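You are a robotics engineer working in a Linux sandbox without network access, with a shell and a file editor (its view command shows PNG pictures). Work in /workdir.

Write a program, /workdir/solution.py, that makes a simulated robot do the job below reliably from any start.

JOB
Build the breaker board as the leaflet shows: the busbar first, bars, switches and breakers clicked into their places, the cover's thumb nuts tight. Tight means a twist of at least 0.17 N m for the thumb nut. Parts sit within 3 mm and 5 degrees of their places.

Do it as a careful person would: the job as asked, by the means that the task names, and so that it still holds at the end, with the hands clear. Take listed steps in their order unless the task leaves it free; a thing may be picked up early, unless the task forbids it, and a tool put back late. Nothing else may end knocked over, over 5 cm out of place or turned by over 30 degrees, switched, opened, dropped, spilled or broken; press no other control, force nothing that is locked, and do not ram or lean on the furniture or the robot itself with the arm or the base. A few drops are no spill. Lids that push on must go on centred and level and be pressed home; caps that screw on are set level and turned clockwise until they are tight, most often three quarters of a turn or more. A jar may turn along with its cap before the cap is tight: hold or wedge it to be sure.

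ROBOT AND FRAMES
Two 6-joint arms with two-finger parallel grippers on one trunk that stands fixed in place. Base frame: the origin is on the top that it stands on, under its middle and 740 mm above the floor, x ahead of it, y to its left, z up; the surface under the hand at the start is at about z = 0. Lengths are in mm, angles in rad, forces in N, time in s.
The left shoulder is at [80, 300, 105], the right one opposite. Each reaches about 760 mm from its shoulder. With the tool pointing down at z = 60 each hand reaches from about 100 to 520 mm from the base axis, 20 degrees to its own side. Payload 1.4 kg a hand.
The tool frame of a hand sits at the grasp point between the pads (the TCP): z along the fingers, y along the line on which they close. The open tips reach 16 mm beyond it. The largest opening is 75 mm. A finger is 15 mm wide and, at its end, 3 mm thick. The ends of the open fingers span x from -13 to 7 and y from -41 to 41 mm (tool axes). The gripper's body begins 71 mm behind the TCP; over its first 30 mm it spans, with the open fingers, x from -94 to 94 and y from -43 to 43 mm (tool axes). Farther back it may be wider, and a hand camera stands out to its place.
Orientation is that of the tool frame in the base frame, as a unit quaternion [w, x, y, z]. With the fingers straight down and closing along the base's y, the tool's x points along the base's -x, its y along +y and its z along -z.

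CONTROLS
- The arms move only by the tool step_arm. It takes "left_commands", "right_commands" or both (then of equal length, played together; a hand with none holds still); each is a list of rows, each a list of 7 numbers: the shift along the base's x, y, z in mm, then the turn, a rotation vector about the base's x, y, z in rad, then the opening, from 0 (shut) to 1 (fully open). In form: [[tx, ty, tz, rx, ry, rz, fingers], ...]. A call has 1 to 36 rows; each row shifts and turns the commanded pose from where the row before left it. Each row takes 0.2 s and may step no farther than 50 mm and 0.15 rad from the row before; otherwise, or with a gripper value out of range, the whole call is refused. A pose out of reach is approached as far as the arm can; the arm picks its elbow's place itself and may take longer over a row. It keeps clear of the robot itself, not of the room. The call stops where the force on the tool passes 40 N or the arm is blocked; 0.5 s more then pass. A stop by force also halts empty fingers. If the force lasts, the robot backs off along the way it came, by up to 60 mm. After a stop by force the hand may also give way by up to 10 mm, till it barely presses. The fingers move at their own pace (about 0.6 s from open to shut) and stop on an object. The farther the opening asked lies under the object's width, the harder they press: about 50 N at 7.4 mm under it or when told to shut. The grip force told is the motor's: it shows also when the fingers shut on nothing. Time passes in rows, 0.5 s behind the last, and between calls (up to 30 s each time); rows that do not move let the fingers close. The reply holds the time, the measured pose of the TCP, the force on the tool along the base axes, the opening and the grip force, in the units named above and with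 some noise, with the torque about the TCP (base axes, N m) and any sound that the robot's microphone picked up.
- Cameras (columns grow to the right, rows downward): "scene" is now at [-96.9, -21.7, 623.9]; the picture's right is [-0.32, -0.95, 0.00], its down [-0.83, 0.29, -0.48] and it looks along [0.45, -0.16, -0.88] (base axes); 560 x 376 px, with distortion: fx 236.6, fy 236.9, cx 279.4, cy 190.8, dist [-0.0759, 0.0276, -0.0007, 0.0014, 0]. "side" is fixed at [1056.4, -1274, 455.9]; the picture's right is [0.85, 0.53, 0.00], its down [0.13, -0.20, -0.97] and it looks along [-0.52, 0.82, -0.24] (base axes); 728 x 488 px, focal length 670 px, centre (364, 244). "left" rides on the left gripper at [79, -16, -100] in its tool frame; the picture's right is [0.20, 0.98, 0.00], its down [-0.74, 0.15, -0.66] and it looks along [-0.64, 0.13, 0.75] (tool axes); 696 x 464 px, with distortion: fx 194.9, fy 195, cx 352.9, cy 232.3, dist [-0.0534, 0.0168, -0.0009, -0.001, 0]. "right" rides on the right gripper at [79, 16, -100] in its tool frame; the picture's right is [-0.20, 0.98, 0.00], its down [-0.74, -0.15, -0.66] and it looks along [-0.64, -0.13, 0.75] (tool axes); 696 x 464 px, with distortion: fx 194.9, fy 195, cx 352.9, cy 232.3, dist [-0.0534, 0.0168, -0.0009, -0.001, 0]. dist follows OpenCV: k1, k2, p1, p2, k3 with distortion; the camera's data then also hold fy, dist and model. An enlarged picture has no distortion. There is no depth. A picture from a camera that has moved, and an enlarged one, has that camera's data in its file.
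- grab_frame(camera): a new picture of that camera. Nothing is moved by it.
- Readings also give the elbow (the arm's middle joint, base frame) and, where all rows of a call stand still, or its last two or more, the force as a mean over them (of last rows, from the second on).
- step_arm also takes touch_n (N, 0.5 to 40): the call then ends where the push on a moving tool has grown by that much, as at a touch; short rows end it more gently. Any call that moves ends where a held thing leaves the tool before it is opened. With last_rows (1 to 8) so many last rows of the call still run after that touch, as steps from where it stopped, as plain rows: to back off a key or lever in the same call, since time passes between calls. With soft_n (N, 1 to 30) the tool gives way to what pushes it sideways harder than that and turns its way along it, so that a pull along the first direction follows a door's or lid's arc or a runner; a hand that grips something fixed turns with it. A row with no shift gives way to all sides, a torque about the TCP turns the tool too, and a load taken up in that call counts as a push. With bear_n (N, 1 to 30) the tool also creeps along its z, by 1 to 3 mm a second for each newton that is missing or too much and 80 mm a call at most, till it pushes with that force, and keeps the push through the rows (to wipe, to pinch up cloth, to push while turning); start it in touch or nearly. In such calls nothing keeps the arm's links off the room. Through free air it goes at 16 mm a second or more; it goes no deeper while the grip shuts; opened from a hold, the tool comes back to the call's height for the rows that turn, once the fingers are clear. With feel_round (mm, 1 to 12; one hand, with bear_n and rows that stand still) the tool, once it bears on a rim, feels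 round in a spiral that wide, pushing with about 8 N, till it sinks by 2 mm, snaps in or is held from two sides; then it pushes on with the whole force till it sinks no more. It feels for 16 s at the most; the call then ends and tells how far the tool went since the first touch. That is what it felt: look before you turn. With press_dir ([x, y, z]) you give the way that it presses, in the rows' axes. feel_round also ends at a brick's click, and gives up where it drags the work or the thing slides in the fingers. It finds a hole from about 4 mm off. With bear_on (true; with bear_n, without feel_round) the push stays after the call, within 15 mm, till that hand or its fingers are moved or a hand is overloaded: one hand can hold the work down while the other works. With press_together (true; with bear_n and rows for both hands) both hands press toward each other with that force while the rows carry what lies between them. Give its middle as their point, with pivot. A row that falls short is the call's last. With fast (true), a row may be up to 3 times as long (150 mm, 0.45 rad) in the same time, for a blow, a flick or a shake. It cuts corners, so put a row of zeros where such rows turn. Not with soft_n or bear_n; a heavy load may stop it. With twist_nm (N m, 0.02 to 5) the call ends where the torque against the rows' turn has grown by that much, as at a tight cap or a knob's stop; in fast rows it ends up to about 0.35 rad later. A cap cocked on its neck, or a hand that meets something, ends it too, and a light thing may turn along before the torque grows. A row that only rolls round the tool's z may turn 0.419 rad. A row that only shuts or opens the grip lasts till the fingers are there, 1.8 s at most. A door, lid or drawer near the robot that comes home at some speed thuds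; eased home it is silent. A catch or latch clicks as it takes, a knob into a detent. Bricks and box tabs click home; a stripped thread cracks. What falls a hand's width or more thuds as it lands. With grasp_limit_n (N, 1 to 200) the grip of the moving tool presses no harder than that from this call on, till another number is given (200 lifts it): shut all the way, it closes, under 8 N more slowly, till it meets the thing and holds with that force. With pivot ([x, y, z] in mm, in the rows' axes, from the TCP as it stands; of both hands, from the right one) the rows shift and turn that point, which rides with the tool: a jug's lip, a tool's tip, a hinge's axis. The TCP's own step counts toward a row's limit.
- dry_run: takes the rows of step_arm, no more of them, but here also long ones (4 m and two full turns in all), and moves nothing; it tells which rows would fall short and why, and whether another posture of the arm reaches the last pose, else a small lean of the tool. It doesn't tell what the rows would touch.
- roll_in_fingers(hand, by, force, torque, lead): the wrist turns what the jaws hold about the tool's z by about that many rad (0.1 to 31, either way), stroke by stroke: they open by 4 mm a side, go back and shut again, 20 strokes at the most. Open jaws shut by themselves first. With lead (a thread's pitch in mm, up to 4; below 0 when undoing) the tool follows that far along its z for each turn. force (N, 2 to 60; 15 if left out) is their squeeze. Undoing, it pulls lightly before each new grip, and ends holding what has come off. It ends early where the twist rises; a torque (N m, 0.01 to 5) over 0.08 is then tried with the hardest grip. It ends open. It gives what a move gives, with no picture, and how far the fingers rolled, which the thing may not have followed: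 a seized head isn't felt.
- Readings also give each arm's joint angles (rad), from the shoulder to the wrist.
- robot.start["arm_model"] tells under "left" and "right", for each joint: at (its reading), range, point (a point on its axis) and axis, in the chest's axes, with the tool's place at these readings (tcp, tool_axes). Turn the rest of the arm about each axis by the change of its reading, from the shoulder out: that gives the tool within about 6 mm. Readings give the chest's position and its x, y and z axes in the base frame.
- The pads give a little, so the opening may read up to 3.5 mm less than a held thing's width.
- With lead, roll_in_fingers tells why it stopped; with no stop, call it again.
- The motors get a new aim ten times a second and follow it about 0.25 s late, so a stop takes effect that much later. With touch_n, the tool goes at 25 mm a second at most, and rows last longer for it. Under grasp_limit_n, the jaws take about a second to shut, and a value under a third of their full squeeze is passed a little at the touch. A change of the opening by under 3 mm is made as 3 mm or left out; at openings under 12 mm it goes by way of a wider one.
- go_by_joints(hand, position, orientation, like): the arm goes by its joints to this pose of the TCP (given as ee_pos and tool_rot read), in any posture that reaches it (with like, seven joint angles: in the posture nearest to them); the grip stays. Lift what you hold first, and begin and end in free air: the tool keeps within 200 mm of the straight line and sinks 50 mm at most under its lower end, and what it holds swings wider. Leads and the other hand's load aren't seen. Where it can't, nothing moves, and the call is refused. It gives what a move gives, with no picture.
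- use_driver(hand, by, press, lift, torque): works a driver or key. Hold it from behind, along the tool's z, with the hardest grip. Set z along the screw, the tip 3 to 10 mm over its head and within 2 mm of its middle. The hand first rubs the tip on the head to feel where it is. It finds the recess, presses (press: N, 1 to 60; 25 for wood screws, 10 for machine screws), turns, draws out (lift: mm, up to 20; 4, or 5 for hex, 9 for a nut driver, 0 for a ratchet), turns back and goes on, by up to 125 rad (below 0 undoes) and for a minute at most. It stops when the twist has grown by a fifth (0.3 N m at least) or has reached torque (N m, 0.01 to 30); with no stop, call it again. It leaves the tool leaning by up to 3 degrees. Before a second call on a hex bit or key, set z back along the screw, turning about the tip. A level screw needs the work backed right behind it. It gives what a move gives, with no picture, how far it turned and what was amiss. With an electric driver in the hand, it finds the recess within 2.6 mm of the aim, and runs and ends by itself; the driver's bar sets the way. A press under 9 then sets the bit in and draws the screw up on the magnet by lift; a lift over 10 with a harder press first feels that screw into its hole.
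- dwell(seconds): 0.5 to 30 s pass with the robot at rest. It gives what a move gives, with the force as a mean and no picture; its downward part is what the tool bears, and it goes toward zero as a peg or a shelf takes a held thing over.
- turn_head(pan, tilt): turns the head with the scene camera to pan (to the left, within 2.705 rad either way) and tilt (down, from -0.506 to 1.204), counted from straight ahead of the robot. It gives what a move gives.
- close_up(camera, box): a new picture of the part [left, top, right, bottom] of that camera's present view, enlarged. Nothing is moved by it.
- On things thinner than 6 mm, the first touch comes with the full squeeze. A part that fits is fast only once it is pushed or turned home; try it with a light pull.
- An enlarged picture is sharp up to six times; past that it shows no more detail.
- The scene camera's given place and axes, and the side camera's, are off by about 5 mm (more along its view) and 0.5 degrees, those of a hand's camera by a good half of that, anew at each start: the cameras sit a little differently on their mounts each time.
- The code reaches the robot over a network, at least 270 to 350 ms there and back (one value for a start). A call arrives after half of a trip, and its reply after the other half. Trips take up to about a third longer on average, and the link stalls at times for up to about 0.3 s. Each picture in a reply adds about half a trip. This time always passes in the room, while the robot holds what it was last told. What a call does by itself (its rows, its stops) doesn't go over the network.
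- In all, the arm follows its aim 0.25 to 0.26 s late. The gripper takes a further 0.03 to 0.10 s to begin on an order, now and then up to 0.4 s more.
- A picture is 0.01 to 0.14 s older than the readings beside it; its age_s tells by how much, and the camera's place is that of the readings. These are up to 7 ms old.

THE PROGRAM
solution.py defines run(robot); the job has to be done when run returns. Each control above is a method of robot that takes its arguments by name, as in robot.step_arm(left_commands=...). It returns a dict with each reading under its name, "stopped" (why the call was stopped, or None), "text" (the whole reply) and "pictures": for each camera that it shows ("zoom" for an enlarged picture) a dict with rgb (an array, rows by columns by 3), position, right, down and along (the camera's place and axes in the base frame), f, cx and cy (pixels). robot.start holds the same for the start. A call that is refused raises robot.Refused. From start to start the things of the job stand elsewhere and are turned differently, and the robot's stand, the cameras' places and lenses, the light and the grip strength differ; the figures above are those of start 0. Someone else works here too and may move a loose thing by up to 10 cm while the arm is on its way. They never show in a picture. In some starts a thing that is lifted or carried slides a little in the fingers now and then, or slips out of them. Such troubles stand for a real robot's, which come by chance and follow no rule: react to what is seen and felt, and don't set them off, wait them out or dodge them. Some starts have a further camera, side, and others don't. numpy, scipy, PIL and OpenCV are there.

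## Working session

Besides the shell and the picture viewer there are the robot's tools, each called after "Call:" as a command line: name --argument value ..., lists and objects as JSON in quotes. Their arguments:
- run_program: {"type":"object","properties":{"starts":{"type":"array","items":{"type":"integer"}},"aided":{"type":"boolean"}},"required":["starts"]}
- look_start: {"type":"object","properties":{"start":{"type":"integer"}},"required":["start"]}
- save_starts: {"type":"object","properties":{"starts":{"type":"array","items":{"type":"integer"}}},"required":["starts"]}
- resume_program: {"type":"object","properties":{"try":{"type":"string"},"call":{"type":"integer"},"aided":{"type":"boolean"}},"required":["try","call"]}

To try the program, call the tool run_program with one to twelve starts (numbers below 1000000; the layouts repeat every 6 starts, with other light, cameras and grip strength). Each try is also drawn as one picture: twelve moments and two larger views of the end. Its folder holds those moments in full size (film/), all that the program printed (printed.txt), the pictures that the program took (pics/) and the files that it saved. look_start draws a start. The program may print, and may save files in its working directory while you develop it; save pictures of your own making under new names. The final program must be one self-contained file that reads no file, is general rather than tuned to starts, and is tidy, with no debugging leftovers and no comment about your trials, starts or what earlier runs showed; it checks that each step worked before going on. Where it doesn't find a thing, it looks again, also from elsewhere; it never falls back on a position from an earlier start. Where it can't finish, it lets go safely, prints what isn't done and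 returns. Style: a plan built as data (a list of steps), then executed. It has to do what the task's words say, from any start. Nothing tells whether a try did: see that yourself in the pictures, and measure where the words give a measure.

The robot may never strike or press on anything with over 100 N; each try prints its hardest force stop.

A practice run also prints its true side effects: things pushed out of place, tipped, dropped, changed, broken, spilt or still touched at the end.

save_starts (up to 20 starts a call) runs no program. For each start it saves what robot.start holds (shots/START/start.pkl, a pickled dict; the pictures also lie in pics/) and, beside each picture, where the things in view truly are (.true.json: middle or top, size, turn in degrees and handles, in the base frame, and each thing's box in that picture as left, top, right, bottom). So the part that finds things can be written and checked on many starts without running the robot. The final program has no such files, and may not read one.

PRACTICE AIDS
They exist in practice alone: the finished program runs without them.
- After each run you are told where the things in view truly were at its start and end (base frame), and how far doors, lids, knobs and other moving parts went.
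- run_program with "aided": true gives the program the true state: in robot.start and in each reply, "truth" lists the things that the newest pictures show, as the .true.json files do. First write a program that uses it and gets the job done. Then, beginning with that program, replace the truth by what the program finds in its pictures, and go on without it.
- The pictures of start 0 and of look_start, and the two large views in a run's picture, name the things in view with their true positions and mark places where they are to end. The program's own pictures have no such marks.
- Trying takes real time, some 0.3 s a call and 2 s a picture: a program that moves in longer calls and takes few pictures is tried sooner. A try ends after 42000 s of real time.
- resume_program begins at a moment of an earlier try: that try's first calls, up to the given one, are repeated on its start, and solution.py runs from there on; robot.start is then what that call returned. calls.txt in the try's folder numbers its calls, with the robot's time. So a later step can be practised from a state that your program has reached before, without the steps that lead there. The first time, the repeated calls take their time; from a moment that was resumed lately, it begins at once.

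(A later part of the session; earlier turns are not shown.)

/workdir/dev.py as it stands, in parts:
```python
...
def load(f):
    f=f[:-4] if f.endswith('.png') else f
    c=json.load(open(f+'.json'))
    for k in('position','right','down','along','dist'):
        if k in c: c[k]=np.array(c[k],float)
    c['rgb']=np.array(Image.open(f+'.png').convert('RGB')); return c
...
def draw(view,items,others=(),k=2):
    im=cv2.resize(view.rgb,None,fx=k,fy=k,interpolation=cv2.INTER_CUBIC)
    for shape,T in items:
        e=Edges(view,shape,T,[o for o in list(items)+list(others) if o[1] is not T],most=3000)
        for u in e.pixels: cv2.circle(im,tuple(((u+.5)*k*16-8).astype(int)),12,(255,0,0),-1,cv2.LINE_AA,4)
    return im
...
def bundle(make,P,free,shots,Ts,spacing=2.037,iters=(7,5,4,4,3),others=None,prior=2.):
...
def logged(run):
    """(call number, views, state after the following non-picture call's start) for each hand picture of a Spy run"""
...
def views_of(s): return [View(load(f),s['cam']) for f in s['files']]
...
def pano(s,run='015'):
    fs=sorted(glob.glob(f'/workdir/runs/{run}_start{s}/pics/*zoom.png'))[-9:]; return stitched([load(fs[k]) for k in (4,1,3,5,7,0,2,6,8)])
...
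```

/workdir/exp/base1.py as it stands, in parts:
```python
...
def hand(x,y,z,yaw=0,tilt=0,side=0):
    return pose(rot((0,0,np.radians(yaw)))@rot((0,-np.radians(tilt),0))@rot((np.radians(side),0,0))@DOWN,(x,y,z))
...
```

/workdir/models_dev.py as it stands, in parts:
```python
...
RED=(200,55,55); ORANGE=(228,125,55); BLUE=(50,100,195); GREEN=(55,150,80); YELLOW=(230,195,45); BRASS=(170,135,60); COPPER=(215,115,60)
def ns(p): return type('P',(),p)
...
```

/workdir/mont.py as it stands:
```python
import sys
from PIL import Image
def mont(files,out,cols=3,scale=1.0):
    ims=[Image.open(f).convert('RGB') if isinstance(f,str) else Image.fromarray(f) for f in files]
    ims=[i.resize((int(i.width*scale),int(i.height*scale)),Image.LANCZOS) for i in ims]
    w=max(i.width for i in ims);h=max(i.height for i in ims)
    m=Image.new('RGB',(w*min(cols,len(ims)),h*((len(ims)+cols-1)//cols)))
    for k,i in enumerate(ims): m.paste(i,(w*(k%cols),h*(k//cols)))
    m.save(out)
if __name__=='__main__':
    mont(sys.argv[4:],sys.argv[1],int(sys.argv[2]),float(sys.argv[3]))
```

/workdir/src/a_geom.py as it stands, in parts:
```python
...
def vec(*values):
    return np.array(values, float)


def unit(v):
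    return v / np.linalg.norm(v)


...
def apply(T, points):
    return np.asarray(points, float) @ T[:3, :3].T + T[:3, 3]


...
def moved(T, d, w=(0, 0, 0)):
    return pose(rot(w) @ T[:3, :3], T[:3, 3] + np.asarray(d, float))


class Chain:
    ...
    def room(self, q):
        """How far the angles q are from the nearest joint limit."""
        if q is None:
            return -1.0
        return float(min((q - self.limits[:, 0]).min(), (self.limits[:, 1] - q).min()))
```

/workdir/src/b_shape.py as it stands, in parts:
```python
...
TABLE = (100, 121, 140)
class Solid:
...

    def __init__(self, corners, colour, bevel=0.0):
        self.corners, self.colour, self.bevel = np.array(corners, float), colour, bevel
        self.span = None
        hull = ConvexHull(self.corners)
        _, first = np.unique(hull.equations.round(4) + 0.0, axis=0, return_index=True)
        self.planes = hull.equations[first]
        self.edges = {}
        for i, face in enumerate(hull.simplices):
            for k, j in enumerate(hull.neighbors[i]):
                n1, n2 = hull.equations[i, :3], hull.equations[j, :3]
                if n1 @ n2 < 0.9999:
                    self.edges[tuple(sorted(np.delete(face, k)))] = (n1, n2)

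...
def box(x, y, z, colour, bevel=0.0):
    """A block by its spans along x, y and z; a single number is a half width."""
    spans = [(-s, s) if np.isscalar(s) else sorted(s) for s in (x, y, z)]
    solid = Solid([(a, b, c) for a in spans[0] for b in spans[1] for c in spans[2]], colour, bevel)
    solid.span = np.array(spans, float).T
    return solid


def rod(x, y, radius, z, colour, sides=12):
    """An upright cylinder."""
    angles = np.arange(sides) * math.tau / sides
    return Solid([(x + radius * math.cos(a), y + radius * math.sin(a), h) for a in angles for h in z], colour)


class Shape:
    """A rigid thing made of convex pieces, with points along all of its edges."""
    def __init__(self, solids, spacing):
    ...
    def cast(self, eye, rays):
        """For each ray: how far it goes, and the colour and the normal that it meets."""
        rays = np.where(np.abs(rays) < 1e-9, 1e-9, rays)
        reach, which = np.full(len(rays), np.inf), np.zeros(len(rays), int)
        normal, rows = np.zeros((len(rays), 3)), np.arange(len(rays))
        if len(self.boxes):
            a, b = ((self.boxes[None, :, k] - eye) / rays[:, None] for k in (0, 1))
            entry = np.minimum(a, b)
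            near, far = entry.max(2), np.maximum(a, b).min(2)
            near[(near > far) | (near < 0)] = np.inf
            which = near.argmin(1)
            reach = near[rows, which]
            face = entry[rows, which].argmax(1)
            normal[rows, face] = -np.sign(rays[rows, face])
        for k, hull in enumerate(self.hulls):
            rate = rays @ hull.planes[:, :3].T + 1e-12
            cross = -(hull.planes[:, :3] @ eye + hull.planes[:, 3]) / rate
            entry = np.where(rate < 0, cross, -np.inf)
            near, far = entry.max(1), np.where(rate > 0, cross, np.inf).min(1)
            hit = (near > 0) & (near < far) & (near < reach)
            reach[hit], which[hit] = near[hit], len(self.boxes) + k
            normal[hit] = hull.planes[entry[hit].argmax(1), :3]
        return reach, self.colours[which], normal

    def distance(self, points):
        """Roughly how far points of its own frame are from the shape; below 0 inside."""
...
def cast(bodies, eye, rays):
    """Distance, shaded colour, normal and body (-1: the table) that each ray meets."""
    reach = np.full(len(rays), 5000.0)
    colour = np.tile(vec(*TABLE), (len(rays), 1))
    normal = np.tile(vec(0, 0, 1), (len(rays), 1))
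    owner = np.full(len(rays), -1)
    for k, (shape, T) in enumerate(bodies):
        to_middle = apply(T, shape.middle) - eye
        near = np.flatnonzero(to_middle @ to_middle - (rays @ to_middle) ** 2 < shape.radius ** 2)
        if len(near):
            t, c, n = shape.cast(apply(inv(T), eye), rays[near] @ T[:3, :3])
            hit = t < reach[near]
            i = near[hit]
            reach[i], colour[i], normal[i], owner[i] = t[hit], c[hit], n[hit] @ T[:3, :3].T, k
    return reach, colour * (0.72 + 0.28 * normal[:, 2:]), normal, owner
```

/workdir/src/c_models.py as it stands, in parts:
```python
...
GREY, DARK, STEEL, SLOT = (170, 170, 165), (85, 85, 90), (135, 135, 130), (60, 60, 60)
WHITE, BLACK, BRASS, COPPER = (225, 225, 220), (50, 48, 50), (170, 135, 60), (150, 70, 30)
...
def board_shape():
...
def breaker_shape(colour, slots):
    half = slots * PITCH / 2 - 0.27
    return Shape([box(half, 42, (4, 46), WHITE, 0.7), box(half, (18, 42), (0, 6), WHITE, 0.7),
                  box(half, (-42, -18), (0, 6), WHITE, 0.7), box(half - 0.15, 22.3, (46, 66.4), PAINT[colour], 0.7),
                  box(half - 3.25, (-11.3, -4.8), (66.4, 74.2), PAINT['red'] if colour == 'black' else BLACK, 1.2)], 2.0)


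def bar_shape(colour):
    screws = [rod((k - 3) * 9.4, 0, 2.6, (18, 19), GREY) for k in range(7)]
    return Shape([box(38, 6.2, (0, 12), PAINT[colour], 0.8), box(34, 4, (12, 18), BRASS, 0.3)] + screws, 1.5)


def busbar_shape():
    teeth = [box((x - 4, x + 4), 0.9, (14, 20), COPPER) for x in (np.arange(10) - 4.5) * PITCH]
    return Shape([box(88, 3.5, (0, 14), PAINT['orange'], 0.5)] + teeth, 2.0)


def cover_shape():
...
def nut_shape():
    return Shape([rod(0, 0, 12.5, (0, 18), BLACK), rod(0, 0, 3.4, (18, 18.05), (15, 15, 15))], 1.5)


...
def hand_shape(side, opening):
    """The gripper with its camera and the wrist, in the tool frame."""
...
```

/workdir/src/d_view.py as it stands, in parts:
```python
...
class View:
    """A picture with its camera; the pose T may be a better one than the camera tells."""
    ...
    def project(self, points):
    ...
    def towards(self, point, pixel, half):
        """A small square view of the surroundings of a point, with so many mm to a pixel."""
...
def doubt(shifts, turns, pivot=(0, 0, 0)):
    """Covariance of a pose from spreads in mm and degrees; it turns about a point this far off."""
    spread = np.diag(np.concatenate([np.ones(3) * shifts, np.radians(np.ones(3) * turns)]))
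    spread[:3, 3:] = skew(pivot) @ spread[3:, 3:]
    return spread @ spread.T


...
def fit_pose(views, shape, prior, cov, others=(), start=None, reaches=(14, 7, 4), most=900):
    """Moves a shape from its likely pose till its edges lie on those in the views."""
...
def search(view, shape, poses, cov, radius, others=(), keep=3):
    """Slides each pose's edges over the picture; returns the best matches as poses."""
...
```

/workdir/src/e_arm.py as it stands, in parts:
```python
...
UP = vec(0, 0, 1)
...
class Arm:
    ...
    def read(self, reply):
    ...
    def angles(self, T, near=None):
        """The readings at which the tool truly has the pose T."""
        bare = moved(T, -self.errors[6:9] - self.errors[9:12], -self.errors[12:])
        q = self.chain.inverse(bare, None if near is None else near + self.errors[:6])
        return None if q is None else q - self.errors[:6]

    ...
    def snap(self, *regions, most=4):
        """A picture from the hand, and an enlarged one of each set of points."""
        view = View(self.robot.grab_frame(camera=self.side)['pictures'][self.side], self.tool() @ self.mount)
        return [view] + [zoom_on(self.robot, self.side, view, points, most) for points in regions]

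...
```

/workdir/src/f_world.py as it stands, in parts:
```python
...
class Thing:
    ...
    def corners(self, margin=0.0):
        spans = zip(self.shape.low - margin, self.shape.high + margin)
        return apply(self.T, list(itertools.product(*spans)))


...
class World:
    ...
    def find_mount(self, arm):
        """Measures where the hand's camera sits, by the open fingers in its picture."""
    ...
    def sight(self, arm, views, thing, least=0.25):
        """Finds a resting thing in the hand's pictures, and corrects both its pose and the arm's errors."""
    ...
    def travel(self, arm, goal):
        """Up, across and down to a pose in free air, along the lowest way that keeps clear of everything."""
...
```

View /workdir/pics/m.png

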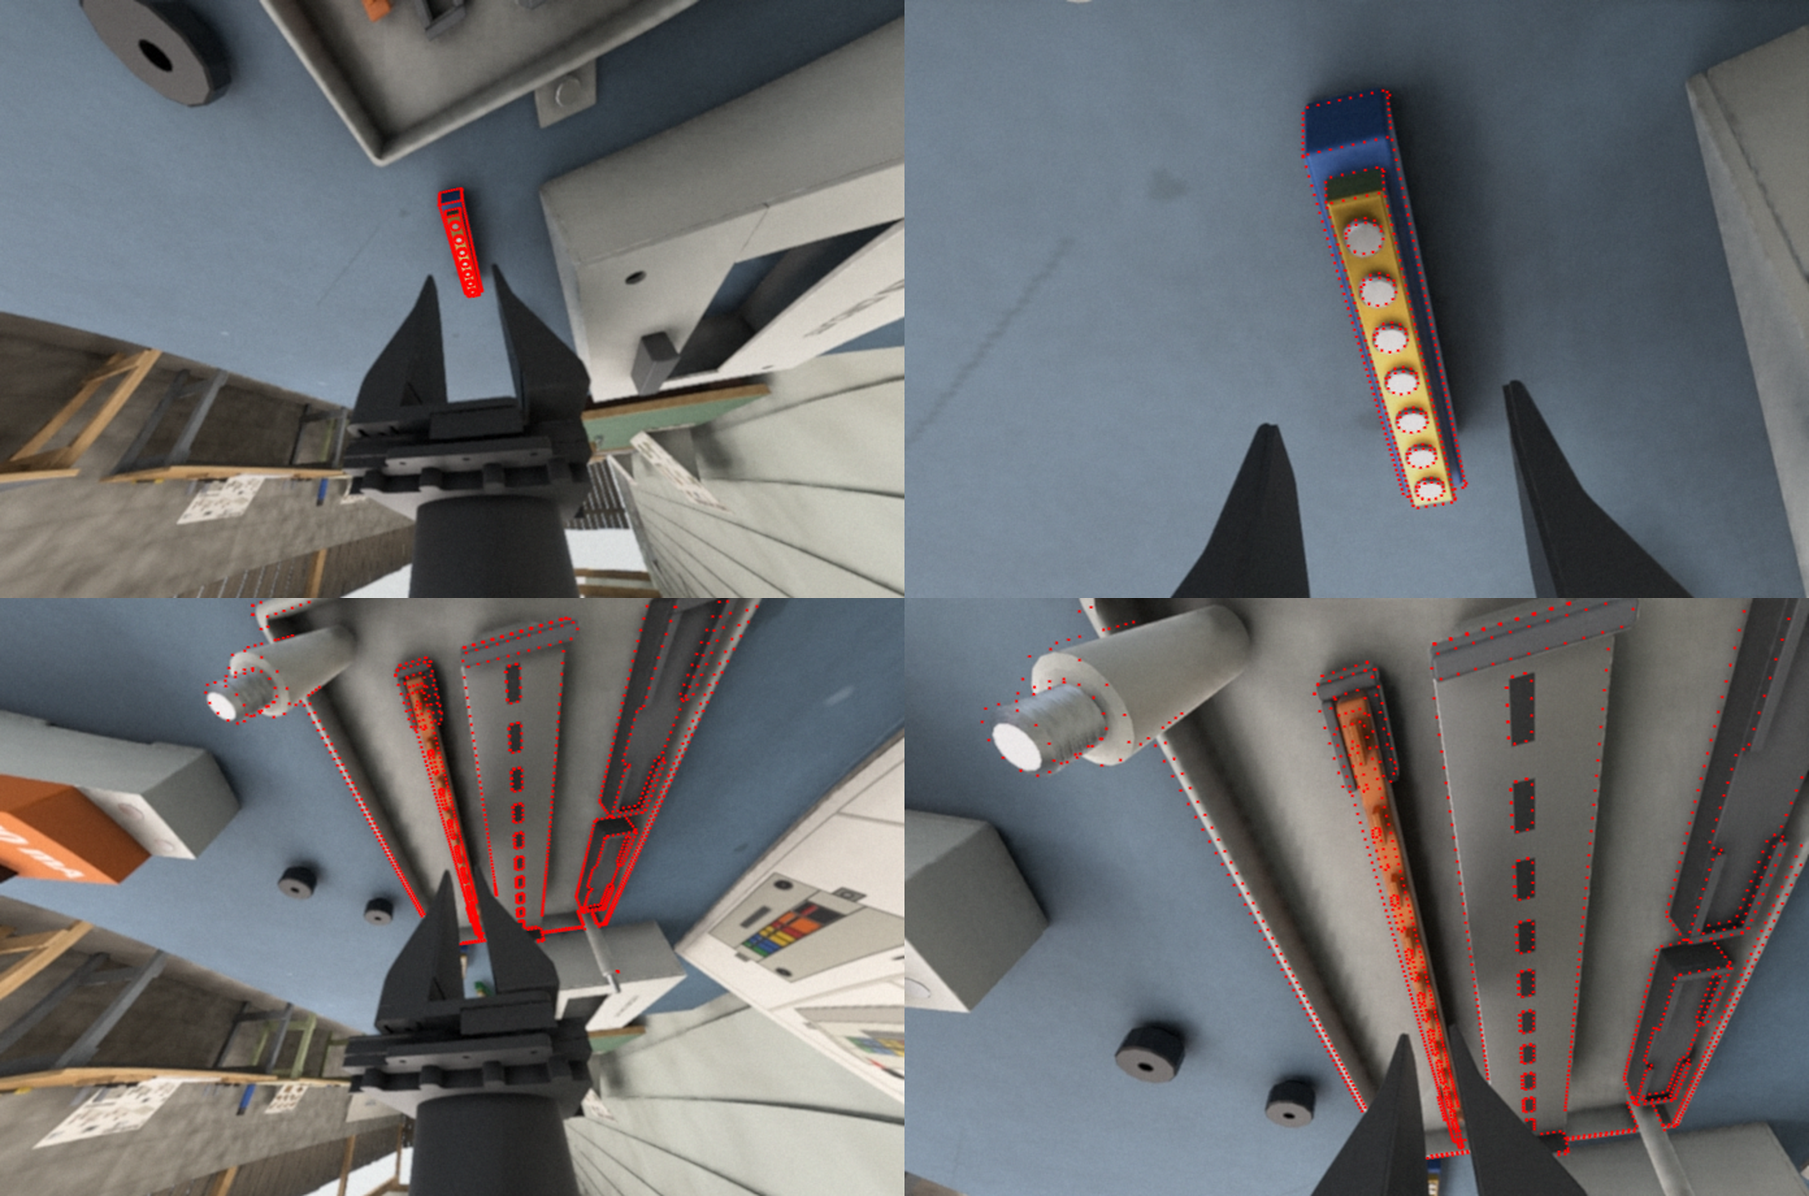

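```bash
cd /workdir && cat > exp/e8.py <<'E'
def main(robot,w,P,a):
    print('mount',w.find_mount(a))
    w.travel(a,hand(390,-160,140,-44,14)); vs=a.snap(); w.sight(a,vs,w.board)
    B=w.board
    for names,(x,y),views in (((B,),(410,-156),[(-80,10,135),(-45,15,150),(-10,15,150),(40,20,150),(90,15,135),(125,5,120)]),
        ((P['busbar'],P['bluebar'],P['nut2']),(440,-370),[(-110,10,70),(-70,10,70),(-20,15,80),(30,20,100),(80,10,80)]),
        ((P['cover'],P['greenbar']),(590,-330),[(-45,40,150),(-10,40,150),(25,40,150),(60,35,140)]),
        ((P['orange'],P['red']),(260,-150),[(-50,5,120),(10,5,120),(70,5,120),(140,0,120)])):
        for yaw,tilt,z in views:
            ok=False
            for extra in (0,5,10,15,20,25):
                g=hand(x,y,z,yaw,0); out=unit((g[:3,3]-a.chain.points[0])*(1,1,0)); g=moved(g,(0,0,0),np.cross(out,UP)*np.radians(tilt+extra))
                if a.chain.room(a.angles(g))>.05: ok=True; break
            if not ok: print('skip',yaw); continue
            w.travel(a,g)
            vs=a.snap(*[t.corners(12) for t in names],most=6)
            for t,v in zip(names,vs[1:]): w.sight(a,[vs[0],v],t,.2)
E
./mk src/[a-f]_*.py exp/base1.py exp/e8.py
```

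```text
(no output)
```

Call:
run_program --starts '[12]'

```text
start 12: the program ran to its end; ended at 108 s after 80 calls; force stops 0; side effects: none; picture: runs/016_start12/film.png
truly, at the start (base frame, mm): comb busbar middle [437.0, -408.0, 10.0], turned -21.0 degrees; breaker board cover middle [661.0, -305.0, 41.0], turned -43.0 degrees; blue neutral bar middle [491.0, -336.0, 10.0], turned -57.0 degrees; green earth bar middle [594.0, -419.0, 10.0], turned -34.0 degrees; black main switch middle [326.0, 147.0, 37.0], turned -11.0 degrees; orange safety switch middle [213.0, -238.0, 37.0], turned -66.0 degrees; red breaker middle [219.0, -54.0, 37.0], turned -54.0 degrees; yellow breaker middle [360.0, 1.0, 37.0], turned -58.0 degrees; yellow breaker middle [123.0, 44.0, 37.0], turned -71.0 degrees; blue breaker middle [126.0, -107.0, 37.0], turned -72.0 degrees; blue breaker middle [220.0, 194.0, 37.0], turned -43.0 degrees; green breaker middle [335.0, 50.0, 37.0], turned -49.0 degrees; thumb nut middle [300.0, -280.0, 9.0], turned -62.0 degrees; thumb nut middle [367.0, -284.0, 9.0], turned -48.0 degrees; torch middle [297.0, 410.0, 22.0], turned -25.0 degrees; leaflet middle [639.0, 34.0, 133.0], turned -44.0 degrees
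truly, at the end (base frame, mm): comb busbar middle [437.0, -408.0, 10.0], turned -21.0 degrees; breaker board cover middle [661.0, -305.0, 41.0], turned -43.0 degrees; blue neutral bar middle [491.0, -336.0, 10.0], turned -57.0 degrees; green earth bar middle [594.0, -419.0, 10.0], turned -34.0 degrees; black main switch middle [326.0, 147.0, 37.0], turned -11.0 degrees; orange safety switch middle [213.0, -238.0, 37.0], turned -66.0 degrees; red breaker middle [219.0, -54.0, 37.0], turned -54.0 degrees; yellow breaker middle [360.0, 1.0, 37.0], turned -58.0 degrees; yellow breaker middle [123.0, 44.0, 37.0], turned -71.0 degrees; blue breaker middle [126.0, -107.0, 37.0], turned -72.0 degrees; blue breaker middle [220.0, 194.0, 37.0], turned -43.0 degrees; green breaker middle [335.0, 50.0, 37.0], turned -49.0 degrees; thumb nut middle [300.0, -280.0, 9.0], turned -62.0 degrees; thumb nut middle [367.0, -284.0, 9.0], turned -48.0 degrees; torch middle [297.0, 410.0, 22.0], turned -25.0 degrees; leaflet middle [639.0, 34.0, 133.0], turned -44.0 degrees
uebar [0.39, 0.39, 0.39, 0.39] 0.45 851 [ 1.3  0.5  1.5  0.4 -0.1  0.6]
[38]    match nut2 [0.82] 0.56 18 [ 1.1 -0.6 -0.   0.  -0.  -0.1]
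[38]    travel right [ 440. -370.  100.] height 0 spare 13.0 9
[43]    match busbar [0.45, 0.45, 0.36, 0.41] 0.48 938 [ 0.3  0.9 -0.4  1.  -0.6  0.1]
[43]    match bluebar [0.43, 0.43, 0.43, 0.43] 0.26 838 [-2.4 -0.3 -0.3  0.1 -0.2 -0.4]
[43]    match nut2 [0.62, 0.62] 0.47 235 [ 1.5 -0.7 -0.2 -0.1 -0.  -0.8]
[43]    travel right [ 440. -370.   80.] height 0 spare 10.8 9
[48]    match busbar [0.6, 0.6, 0.52] 0.62 917 [-1.3  1.8 -1.4  1.  -0.  -0.1]
[48]    match bluebar [0.45, 0.45, 0.36, 0.45] 0.47 838 [-0.2  1.6 -0.5 -0.4  0.2 -0.5]
[48]    match nut2 [0.58, 0.59] 0.48 203 [-0.9  0.1  0.  -0.  -0.   0.2]
[48]    travel right [ 590. -330.  150.] height 0 spare 2.4 20
[52]    match cover [0.76, 0.76, 0.69] 0.77 960 [ 2.4 -3.5  1.1 -0.6 -0.3  0.4]
[52]    match greenbar [0.35, 0.35] 0.21 852 [ 2.7 -2.9  0.3 -0.1  0.1 -0.5]
[52]    travel right [ 590. -330.  150.] height 0 spare 18.0 7
[56]    match cover [0.62, 0.62, 0.47, 0.4] 0.63 1232 [ 1.3  2.2  0.4  0.2 -0.4 -0. ]
[56]    match greenbar [0.31, 0.31, 0.31] 0.27 851 [ 1.3  2.3  1.2 -0.3 -0.1  0.5]
[56]    travel right [ 590. -330.  150.] height 0 spare 18.0 7
[60]    match cover [0.64, 0.64] 0.65 1248 [ 0.9  0.6  1.3  0.2 -0.5 -0. ]
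[60]    match greenbar [0.4, 0.4, 0.38, 0.32] 0.33 696 [ 0.1 -1.1  0.7 -0.3  0.1  0.5]
[60]    travel right [ 590. -330.  140.] height 0 spare 5.5 7
[64]    match cover [0.65, 0.65, 0.65] 0.68 1118 [-0.2  1.2 -1.1  0.3  0.   0.1]
[64]    match greenbar [0.49, 0.49, 0.39, 0.4] 0.42 858 [-0.7  0.2 -0.2  0.1  0.1 -0.1]
[64]    travel right [ 260. -150.  120.] height 0 spare 0.0 22
[68]    match orange [0.62, 0.62] 0.62 731 [-0.7 -1.9  0.5  0.1  0.5  0.3]
[68]    match red [0.54, 0.54, 0.17] 0.54 245 [-1.8 -1.4  1.2  0.4  0.2  0.2]
[68]    travel right [ 260. -150.  120.] height 150 spare 18.0 14
[72]    match orange [0.72, 0.72] 0.73 712 [0.2 0.1 1.2 0.1 0.2 0. ]
[72]    match red [0.68, 0.68] 0.63 702 [0.2 0.3 1.2 0.4 0.  0.3]
[72]    travel right [ 260. -150.  120.] height 0 spare 1.5 10
[76]    match orange [0.72, 0.72] 0.72 190 [ 0.4  0.4  0.7 -0.1  0.7 -0.1]
[76]    match red [0.73, 0.73] 0.74 447 [ 0.7  1.4  0.3  0.5  0.  -0. ]
[76]    travel right [ 260. -150.  120.] height 150 spare 18.0 16
[80]    match orange [0.61, 0.61] 0.62 637 [-3.1 -1.3  0.8  0.3  0.7 -0.1]
[80]    match red [0.69, 0.69] 0.61 538 [-2.8 -1.   1.   0.4  0.9 -0.2]
```

```bash
cd /workdir && cat > t.py <<'E'
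exec(open('dev.py').read())
L=logged('016'); 
groups=[('board',)]*6+[('busbar','bluebar','nut2')]*5+[('cover','greenbar')]*4+[('orange','red')]*4
L=L[2:]; print(len(L),[len(s['files']) for s in L])
SH={'board':board_shape(),'busbar':busbar_shape(),'bluebar':bar_shape('blue'),'greenbar':bar_shape('green'),'nut2':nut_shape(),'cover':cover_shape(),'orange':breaker_shape('orange',2),'red':breaker_shape('red',1)}
if len(L)<19:
    groups=[g for n in (2,4,3) for g in []] or None
data={}
for s in L:
    vs=views_of(s); n=len(vs)-1
    names={1:('board',),3:('busbar','bluebar','nut2')}.get(n) or (('cover','greenbar') if s['n']<66 else ('orange','red'))
    for name,v,f in zip(names,vs[1:],s['files'][1:]):
        T=s['T'][name]; oth=[(hand_shape('right',75),s['tool'])]+[(SH[k],s['T'][k]) for k in SH if k!=name]
        cov=doubt(4,1.5); st=[T]+search(v,SH[name],[T],cov,40,oth)
        f2=max((fit_pose([v],SH[name],T,cov,oth,t,(14,8,4)) for t in st),key=lambda f:f.score)
        data.setdefault(name,[]).append(dict(file=f,cam=s['cam'],T=f2.T,tool=s['tool'],all=s['T'],score=f2.score,count=f2.count))
for k in data: print(k,[(round(d['score'],2),d['count']) for d in data[k]])
pickle.dump(data,open('orbit.pkl','wb'))
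def crop(name,d,k=1):
    v=View(load(d['file']),d['cam']); px=v.project(apply(d['T'],SH[name].skin)); lo=np.clip(px.min(0)-10,0,None).astype(int); hi=(px.max(0)+10).astype(int)
    return v.rgb[lo[1]:hi[1],lo[0]:hi[0]]
mont([crop(n,d) for n in('busbar','bluebar') for d in data[n][1:]]+[crop('cover',d) for d in data['cover']],'pics/m.png',4,.8)
E
python3 t.py
```

```text
19 [2, 2, 2, 2, 2, 2, 4, 4, 4, 4, 4, 3, 3, 3, 3, 3, 3, 3, 3]
board [(0.6, 796), (0.56, 737), (0.57, 727), (0.62, 803), (0.59, 810), (0.64, 711)]
busbar [(0.37, 355), (0.38, 456), (0.39, 464), (0.51, 482), (0.66, 461)]
bluebar [(0.44, 343), (0.44, 424), (0.56, 426), (0.55, 419), (0.58, 420)]
nut2 [(0.65, 113), (0.68, 91), (0.81, 10), (0.55, 118), (0.56, 102)]
cover [(0.77, 481), (0.63, 618), (0.66, 624), (0.71, 535)]
greenbar [(0.4, 427), (0.34, 471), (0.38, 433), (0.44, 459)]
orange [(0.63, 361), (0.75, 356), (0.74, 95), (0.64, 308)]
red [(0.66, 124), (0.75, 322), (0.82, 221), (0.76, 267)]
```

View /workdir/pics/m.png

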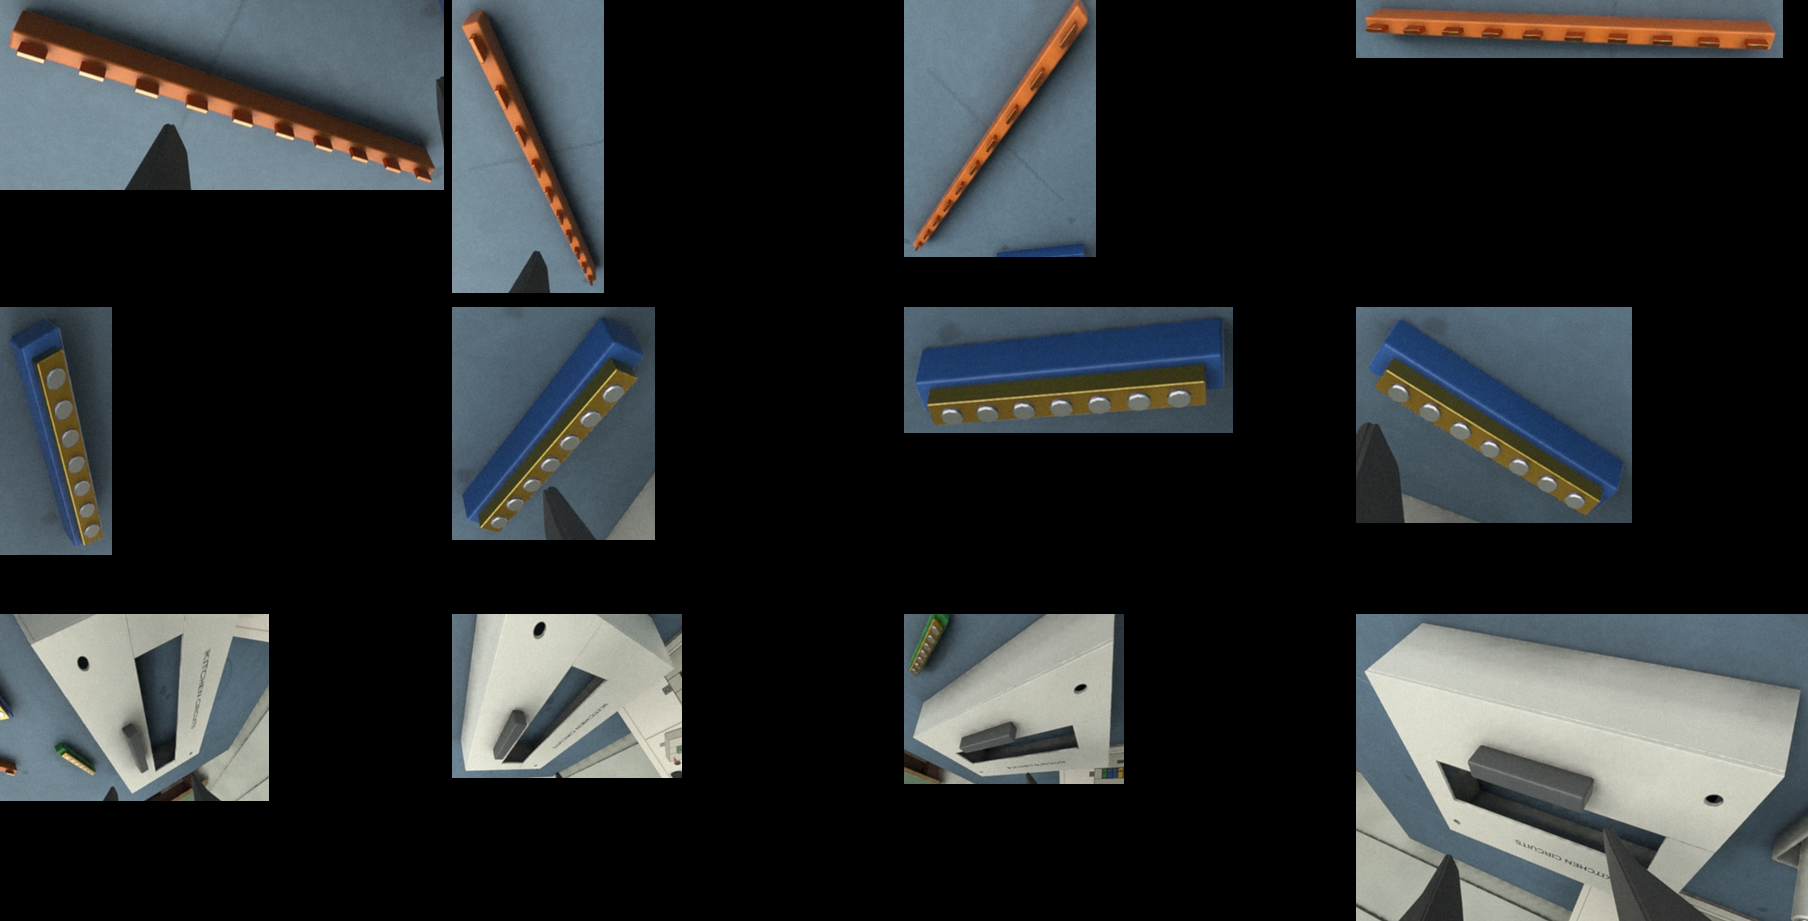

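```bash
cd /workdir && python3 - <<'E'
s=open('src/b_shape.py').read()
s=s.replace('''    def __init__(self, corners, colour, bevel=0.0):
        self.corners, self.colour, self.bevel = np.array(corners, float), colour, bevel''','''    def __init__(self, corners, colour, bevel=0.0):
        self.corners, self.bevel = np.array(corners, float), bevel
        self.colour = (*colour, 0.66)[:4]           # red, green, blue and how light its upright faces are''')
s=s.replace('''        return reach, self.colours[which], normal

''','''        return reach, self.colours[which], normal

''')
s=s.replace("colour = np.tile(vec(*TABLE), (len(rays), 1))","colour = np.tile(vec(*TABLE, 1), (len(rays), 1))")
s=s.replace("return reach, colour * (0.72 + 0.28 * normal[:, 2:]), normal, owner","return reach, colour[:, :3] * (1 - (1 - colour[:, 3:]) * (1 - np.maximum(normal[:, 2:], 0))), normal, owner")
open('src/b_shape.py','w').write(s)
E
cat >> models_dev.py <<'E'
BRASS=(175,140,60,.35); COPPER=(170,90,45,.4); INSIDE=(60,66,70,1); SCREW=(200,200,205,.5)
TP=dict(l=38.,w=6.,h=12.,bl=34.,bw=4.,bz=18.,sp=9.4,sr=2.6,sz=19.,bv=.8)
def bar(p,col=BLUE):
    P=ns(p)
    return [box(P.l,P.w,(0,P.h),col,P.bv),box(P.bl,P.bw,(P.h,P.bz),BRASS,.3)]+[rod((k-3)*P.sp,0,P.sr,(P.bz,P.sz),SCREW) for k in range(7)]
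UP=dict(l=88.,w=3.5,h=14.,tl=4.,tw=.9,tz=20.,p=18.,bv=.5)
def busbar(p):
    P=ns(p)
    return [box(P.l,P.w,(0,P.h),ORANGE,P.bv)]+[box(((k-4.5)*P.p-P.tl,(k-4.5)*P.p+P.tl),P.tw,(P.h,P.tz),COPPER) for k in range(10)]
CP=dict(l=120.,w=85.,h=64.,t=3.,wl=91.3,ww=23.5,rl=39.3,ry=-38.3,rw=5.,rz=82.,hx=102.,hy=62.,hr=3.9,bv=1.5)
def cover(p):
    P=ns(p); z=(P.h-P.t,P.h)
    s=[box(P.rl,(P.ry-P.rw,P.ry+P.rw),(P.h,P.rz),(105,105,105),P.bv)]
    for a in(-1,1):
        s+=[box(P.l,(a*P.ww,a*P.w),z,WHITE),box((a*P.wl,a*P.l),P.w,z,WHITE),box(P.l,(a*P.w,a*(P.w-3)),(0,P.h),WHITE),box((a*P.l,a*(P.l-3)),P.w,(0,P.h),WHITE),rod(a*P.hx,a*P.hy,P.hr,(P.h,P.h+.05),SLOT),box(P.l-3,(a*(P.w-3),a*(P.w-3.1)),(0,P.h-P.t),INSIDE),box((a*(P.l-3),a*(P.l-3.1)),P.w-3,(0,P.h-P.t),INSIDE)]
    return s
NP=dict(r=12.5,h=18.,hr=3.4)
def nut(p):
    P=ns(p); return [rod(0,0,P.r,(0,P.h),(55,57,62)),rod(0,0,P.hr,(P.h,P.h+.05),(15,15,15))]
KP=dict(w=8.73,l=42.,sh=46.,nl=22.3,dn=.15,nz=66.4,gl=18.,gz=4.,dl=3.25,ly0=-11.3,ly1=-4.8,lz=74.2,bv=.7,lb=1.2,sy=32.,sr=3.5)
def breaker(p,col=RED,n=1):
    P=ns(p); w=P.w+9*(n-1)
    s=[box(w,P.l,(P.gz,P.sh),WHITE,P.bv),box(w-P.dn,P.nl,(P.sh,P.nz),col,P.bv),box(w-P.dl,(P.ly0,P.ly1),(P.nz,P.lz),BLACK,P.lb)]
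    for a in(-1,1):
        s+=[box(w,(a*P.gl,a*P.l),(0,P.gz+2),WHITE,P.bv)]+[rod((k-(n-1)/2)*18,a*P.sy,P.sr,(P.sh,P.sh+.05),(140,140,140)) for k in range(n)]
    return s
E
cat > t.py <<'E'
exec(open('dev.py').read()); import models_dev
M={}; M.update(globals()); exec(open('models_dev.py').read(),M)
import sys
data=pickle.load(open('orbit.pkl','rb'))
SH={'board':board_shape(),'busbar':busbar_shape(),'bluebar':bar_shape('blue'),'greenbar':bar_shape('green'),'nut2':nut_shape(),'cover':cover_shape(),'orange':breaker_shape('orange',2),'red':breaker_shape('red',1)}
def go(name,make,P,fixed,sp=2.037):
    D=[d for d in data[name] if d['count']>50]
    shots=[[View(load(d['file']),d['cam'])] for d in D]; oth=[[(hand_shape('right',75),d['tool'])]+[(SH[k],d['all'][k]) for k in SH if k!=name] for d in D]
    print(name); P2,Ts=bundle(make,P,[k for k in P if k not in fixed],shots,[d['T'] for d in D],sp,(6,5,4,4,3,3),oth,1.)
    S=Shape(make(P2),sp)
    return [draw(v[0],[(S,T)],o,1) for v,T,o in zip(shots,Ts,oth)]
ims=[]
if sys.argv[1]=='a':
    ims+=go('bluebar',M['bar'],M['TP'],['l'],1.037)[2:4]
    ims+=go('greenbar',lambda p:M['bar'](p,M['GREEN']),M['TP'],['l'],1.037)[:0]
    ims+=go('busbar',M['busbar'],M['UP'],['l'],1.037)[1:2]
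    ims+=go('nut2',M['nut'],M['NP'],['h'],1.037)[:1]
    ims+=go('red',M['breaker'],M['KP'],['l'])[1:2]
    ims+=go('orange',lambda p:M['breaker'](p,M['ORANGE'],2),M['KP'],['l'])[1:2]
else:
    ims+=go('cover',M['cover'],M['CP'],['l'],3.037)[:4:3]
    ims+=go('board',M['board2'],M['BP2'],['fl','tz'],3.037)[:4]
mont(ims,f'pics/m{sys.argv[1]}.png',3,.9)
E
(OMP_NUM_THREADS=1 python3 t.py a > o1.txt 2>&1 &  OMP_NUM_THREADS=1 python3 t.py b > o2.txt 2>&1; wait); cat o1.txt o2.txt
```

```text
bluebar
w=6.01(0.03) h=13.93(0.17) bl=33.90(0.08) bw=3.86(0.02) bz=20.01(0.20) sp=9.33(0.02) sr=2.70(0.02) sz=21.40(0.21) bv=1.41(0.21)
scores [0.41 0.44 0.6  0.59 0.62]
greenbar
w=5.64(0.08) h=11.28(0.25) bl=34.40(0.12) bw=3.92(0.03) bz=17.70(0.32) sp=9.53(0.04) sr=2.77(0.03) sz=18.15(0.33) bv=0.24(0.32)
scores [0.35 0.35 0.43 0.57]
busbar
w=3.55(0.05) h=13.47(0.22) tl=3.89(0.03) tw=0.95(0.02) tz=19.44(0.26) p=18.03(0.02) bv=0.80(0.20)
scores [0.4  0.4  0.37 0.48 0.61]
nut2
r=12.81(0.15) hr=3.37(0.06)
scores [0.65 0.71 0.57 0.55]
red
w=8.62(0.06) sh=46.45(0.31) nl=22.36(0.07) dn=0.07(0.06) nz=66.54(0.39) gl=18.59(0.22) gz=4.45(0.23) dl=3.05(0.18) ly0=-11.55(0.18) ly1=-4.62(0.14) lz=74.13(0.44) bv=0.38(0.20) lb=1.35(0.48) sy=32.93(0.09) sr=3.56(0.06)
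scores [0.69 0.75 0.82 0.78]
orange
w=8.75(0.06) sh=45.66(0.28) nl=22.42(0.06) dn=0.04(0.06) nz=65.63(0.32) gl=18.75(0.22) gz=4.28(0.29) dl=2.92(0.14) ly0=-11.36(0.11) ly1=-4.76(0.12) lz=73.83(0.35) bv=0.09(0.22) lb=1.66(0.31) sy=33.23(0.09) sr=3.83(0.06)
scores [0.64 0.7  0.74 0.65]
cover
w=83.21(0.10) h=66.00(0.14) t=0.00(0.05) wl=90.92(0.10) ww=21.37(0.08) rl=38.48(0.29) ry=-36.42(0.20) rw=2.85(0.24) rz=81.32(0.38) hx=101.81(1.00) hy=60.39(1.00) hr=4.01(1.00) bv=3.24(0.71)
scores [0.77 0.63 0.58 0.62]
board
L=116.76(0.35) W=81.95(0.25) H=23.00(0.18) t=4.08(0.05) rz=31.35(0.30) rw=18.03(0.11) rl=95.27(0.49) sl=5.33(1.00) sw=2.37(1.00) es=90.50(0.30) et=3.72(0.19) ez=42.67(0.33) ew=16.99(0.20) hx=48.22(0.16) hy=63.89(0.21) hl=40.98(0.15) hw=8.71(0.09) hz=22.22(0.23) hf=16.17(0.23) ht=1.56(0.19) hg=10.99(0.19) cy=-36.08(0.13) cw=6.85(0.11) ct=2.07(0.17) cx0=69.85(0.26) cx1=92.47(0.30) cz=12.18(0.29) px=101.85(0.31) py=61.83(0.21) pr=5.93(0.06) pz=74.51(0.35) sr=3.20(0.08) sz=86.71(0.37) pw=14.24(0.14) pl=91.85(0.35) rt=-0.31(0.31) bv=1.44(0.27) tx=138.57(0.43) tw=11.87(0.17)
scores [0.59 0.55 0.56 0.6  0.59 0.58]
```

View /workdir/pics/mb.png

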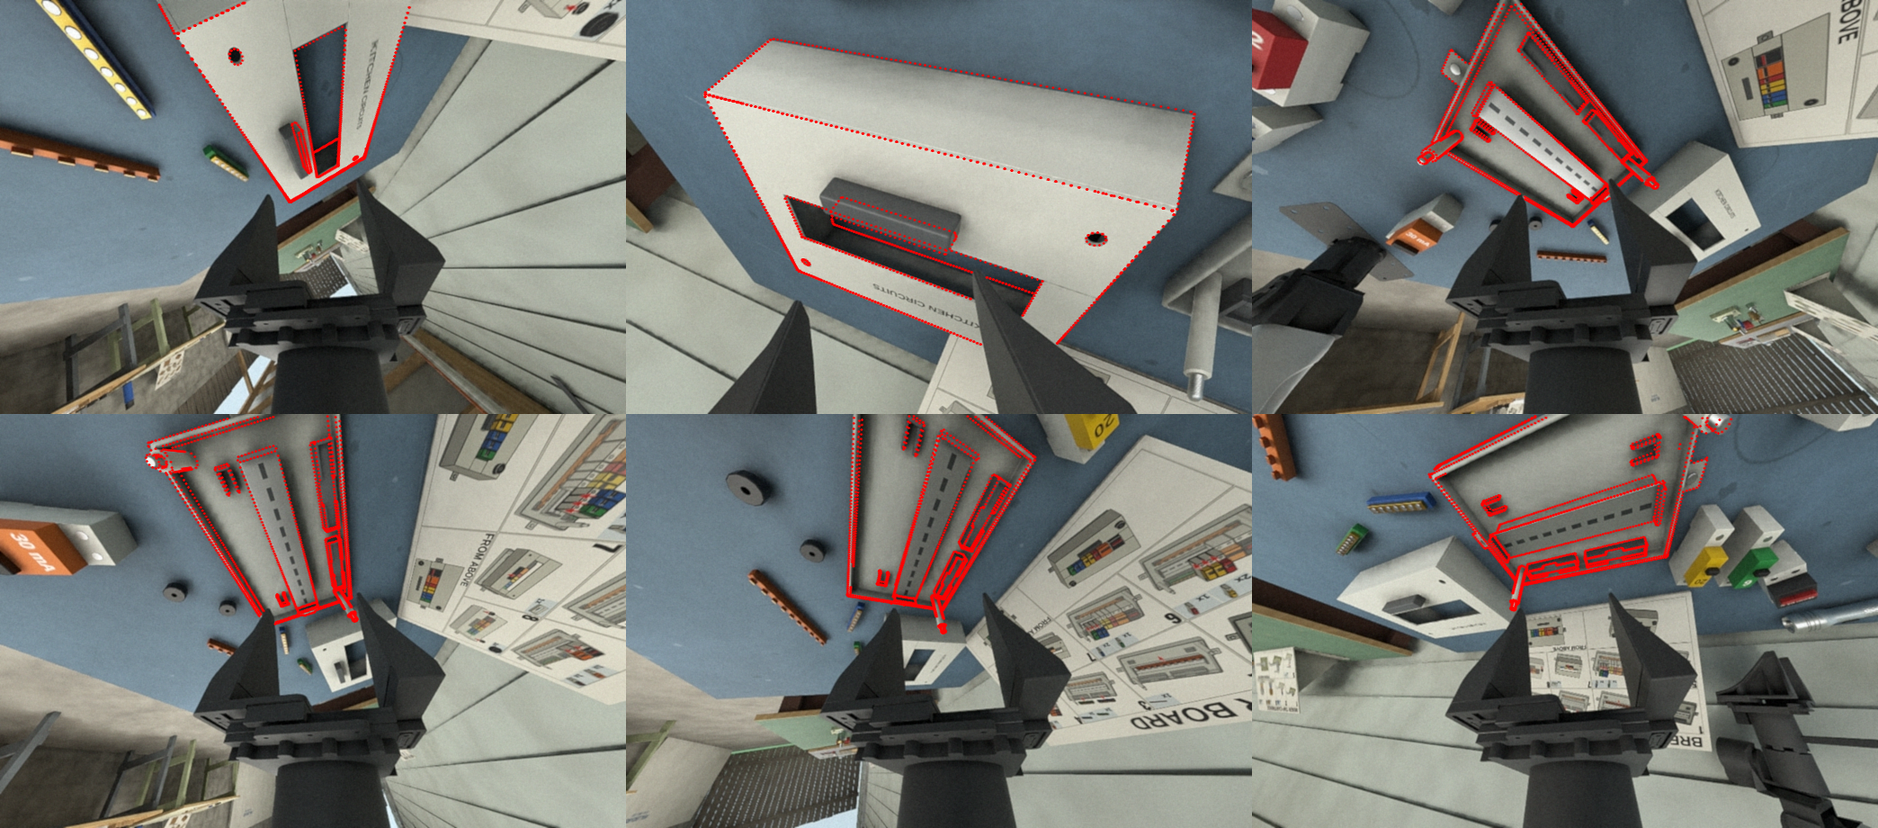

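```bash
cd /workdir && python3 - <<'E'
s=open('t.py').read()
i=s.index("ims=[]\nif")
s=s[:i]+'''
for k in (12,13,14,17):
    T=dict(pickle.load(open(f'found{k}.pkl','rb')))['cover']; data['cover'].append(dict(pano=k,T=T,count=99))
D=data['cover']
shots=[[pano(d['pano'])] if 'pano' in d else [View(load(d['file']),d['cam'])] for d in D]
oth=[[] if 'pano' in d else [(hand_shape('right',75),d['tool'])] for d in D]
P={**M['CP'],'ry':-42.,'rw':6.5,'rl':40.,'h':66.}
P2,Ts=bundle(M['cover'],P,[k for k in P if k not in('l','t','bv')],shots,[d['T'] for d in D],3.037,(9,7,5,4,4,3,3),oth,2.)
S=Shape(M['cover'](P2),3)
ims=[draw(v[0].towards(apply(T,(0,0,50)),.5,300) if 'pano' in d else v[0],[(S,T)],o,1)[:464] for v,T,o,d in zip(shots,Ts,oth,D)]
mont(ims[:6],'pics/mb.png',3,.9)
'''
open('t.py','w').write(s)
E
python3 t.py
```

```text
w=84.83(0.08) h=63.40(0.12) wl=91.24(0.09) ww=23.22(0.05) rl=39.72(0.17) ry=-43.80(0.13) rw=3.35(0.10) rz=81.33(0.23) hx=101.96(0.11) hy=61.81(0.13) hr=3.97(0.08)
scores [0.77 0.59 0.61 0.63 0.73 0.72 0.76 0.72]Traceback (most recent call last):
    typemode, rawmode, color_modes = _fromarray_typemap[typekey]
                                     ~~~~~~~~~~~~~~~~~~^^^^^^^^^
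KeyError: ((1, 1, 3), '<f4')

The above exception was the direct cause of the following exception:

Traceback (most recent call last):
  File "/workdir/t.py", line 22, in <module>
    mont(ims[:6],'pics/mb.png',3,.9)
    ~~~~^^^^^^^^^^^^^^^^^^^^^^^^^^^^
  File "/workdir/mont.py", line 4, in mont
    ims=[Image.open(f).convert('RGB') if isinstance(f,str) else Image.fromarray(f) for f in files]
                                                                ~~~~~~~~~~~~~~~^^^
TypeError: Cannot handle this data type: (1, 1, 3), <f4
```

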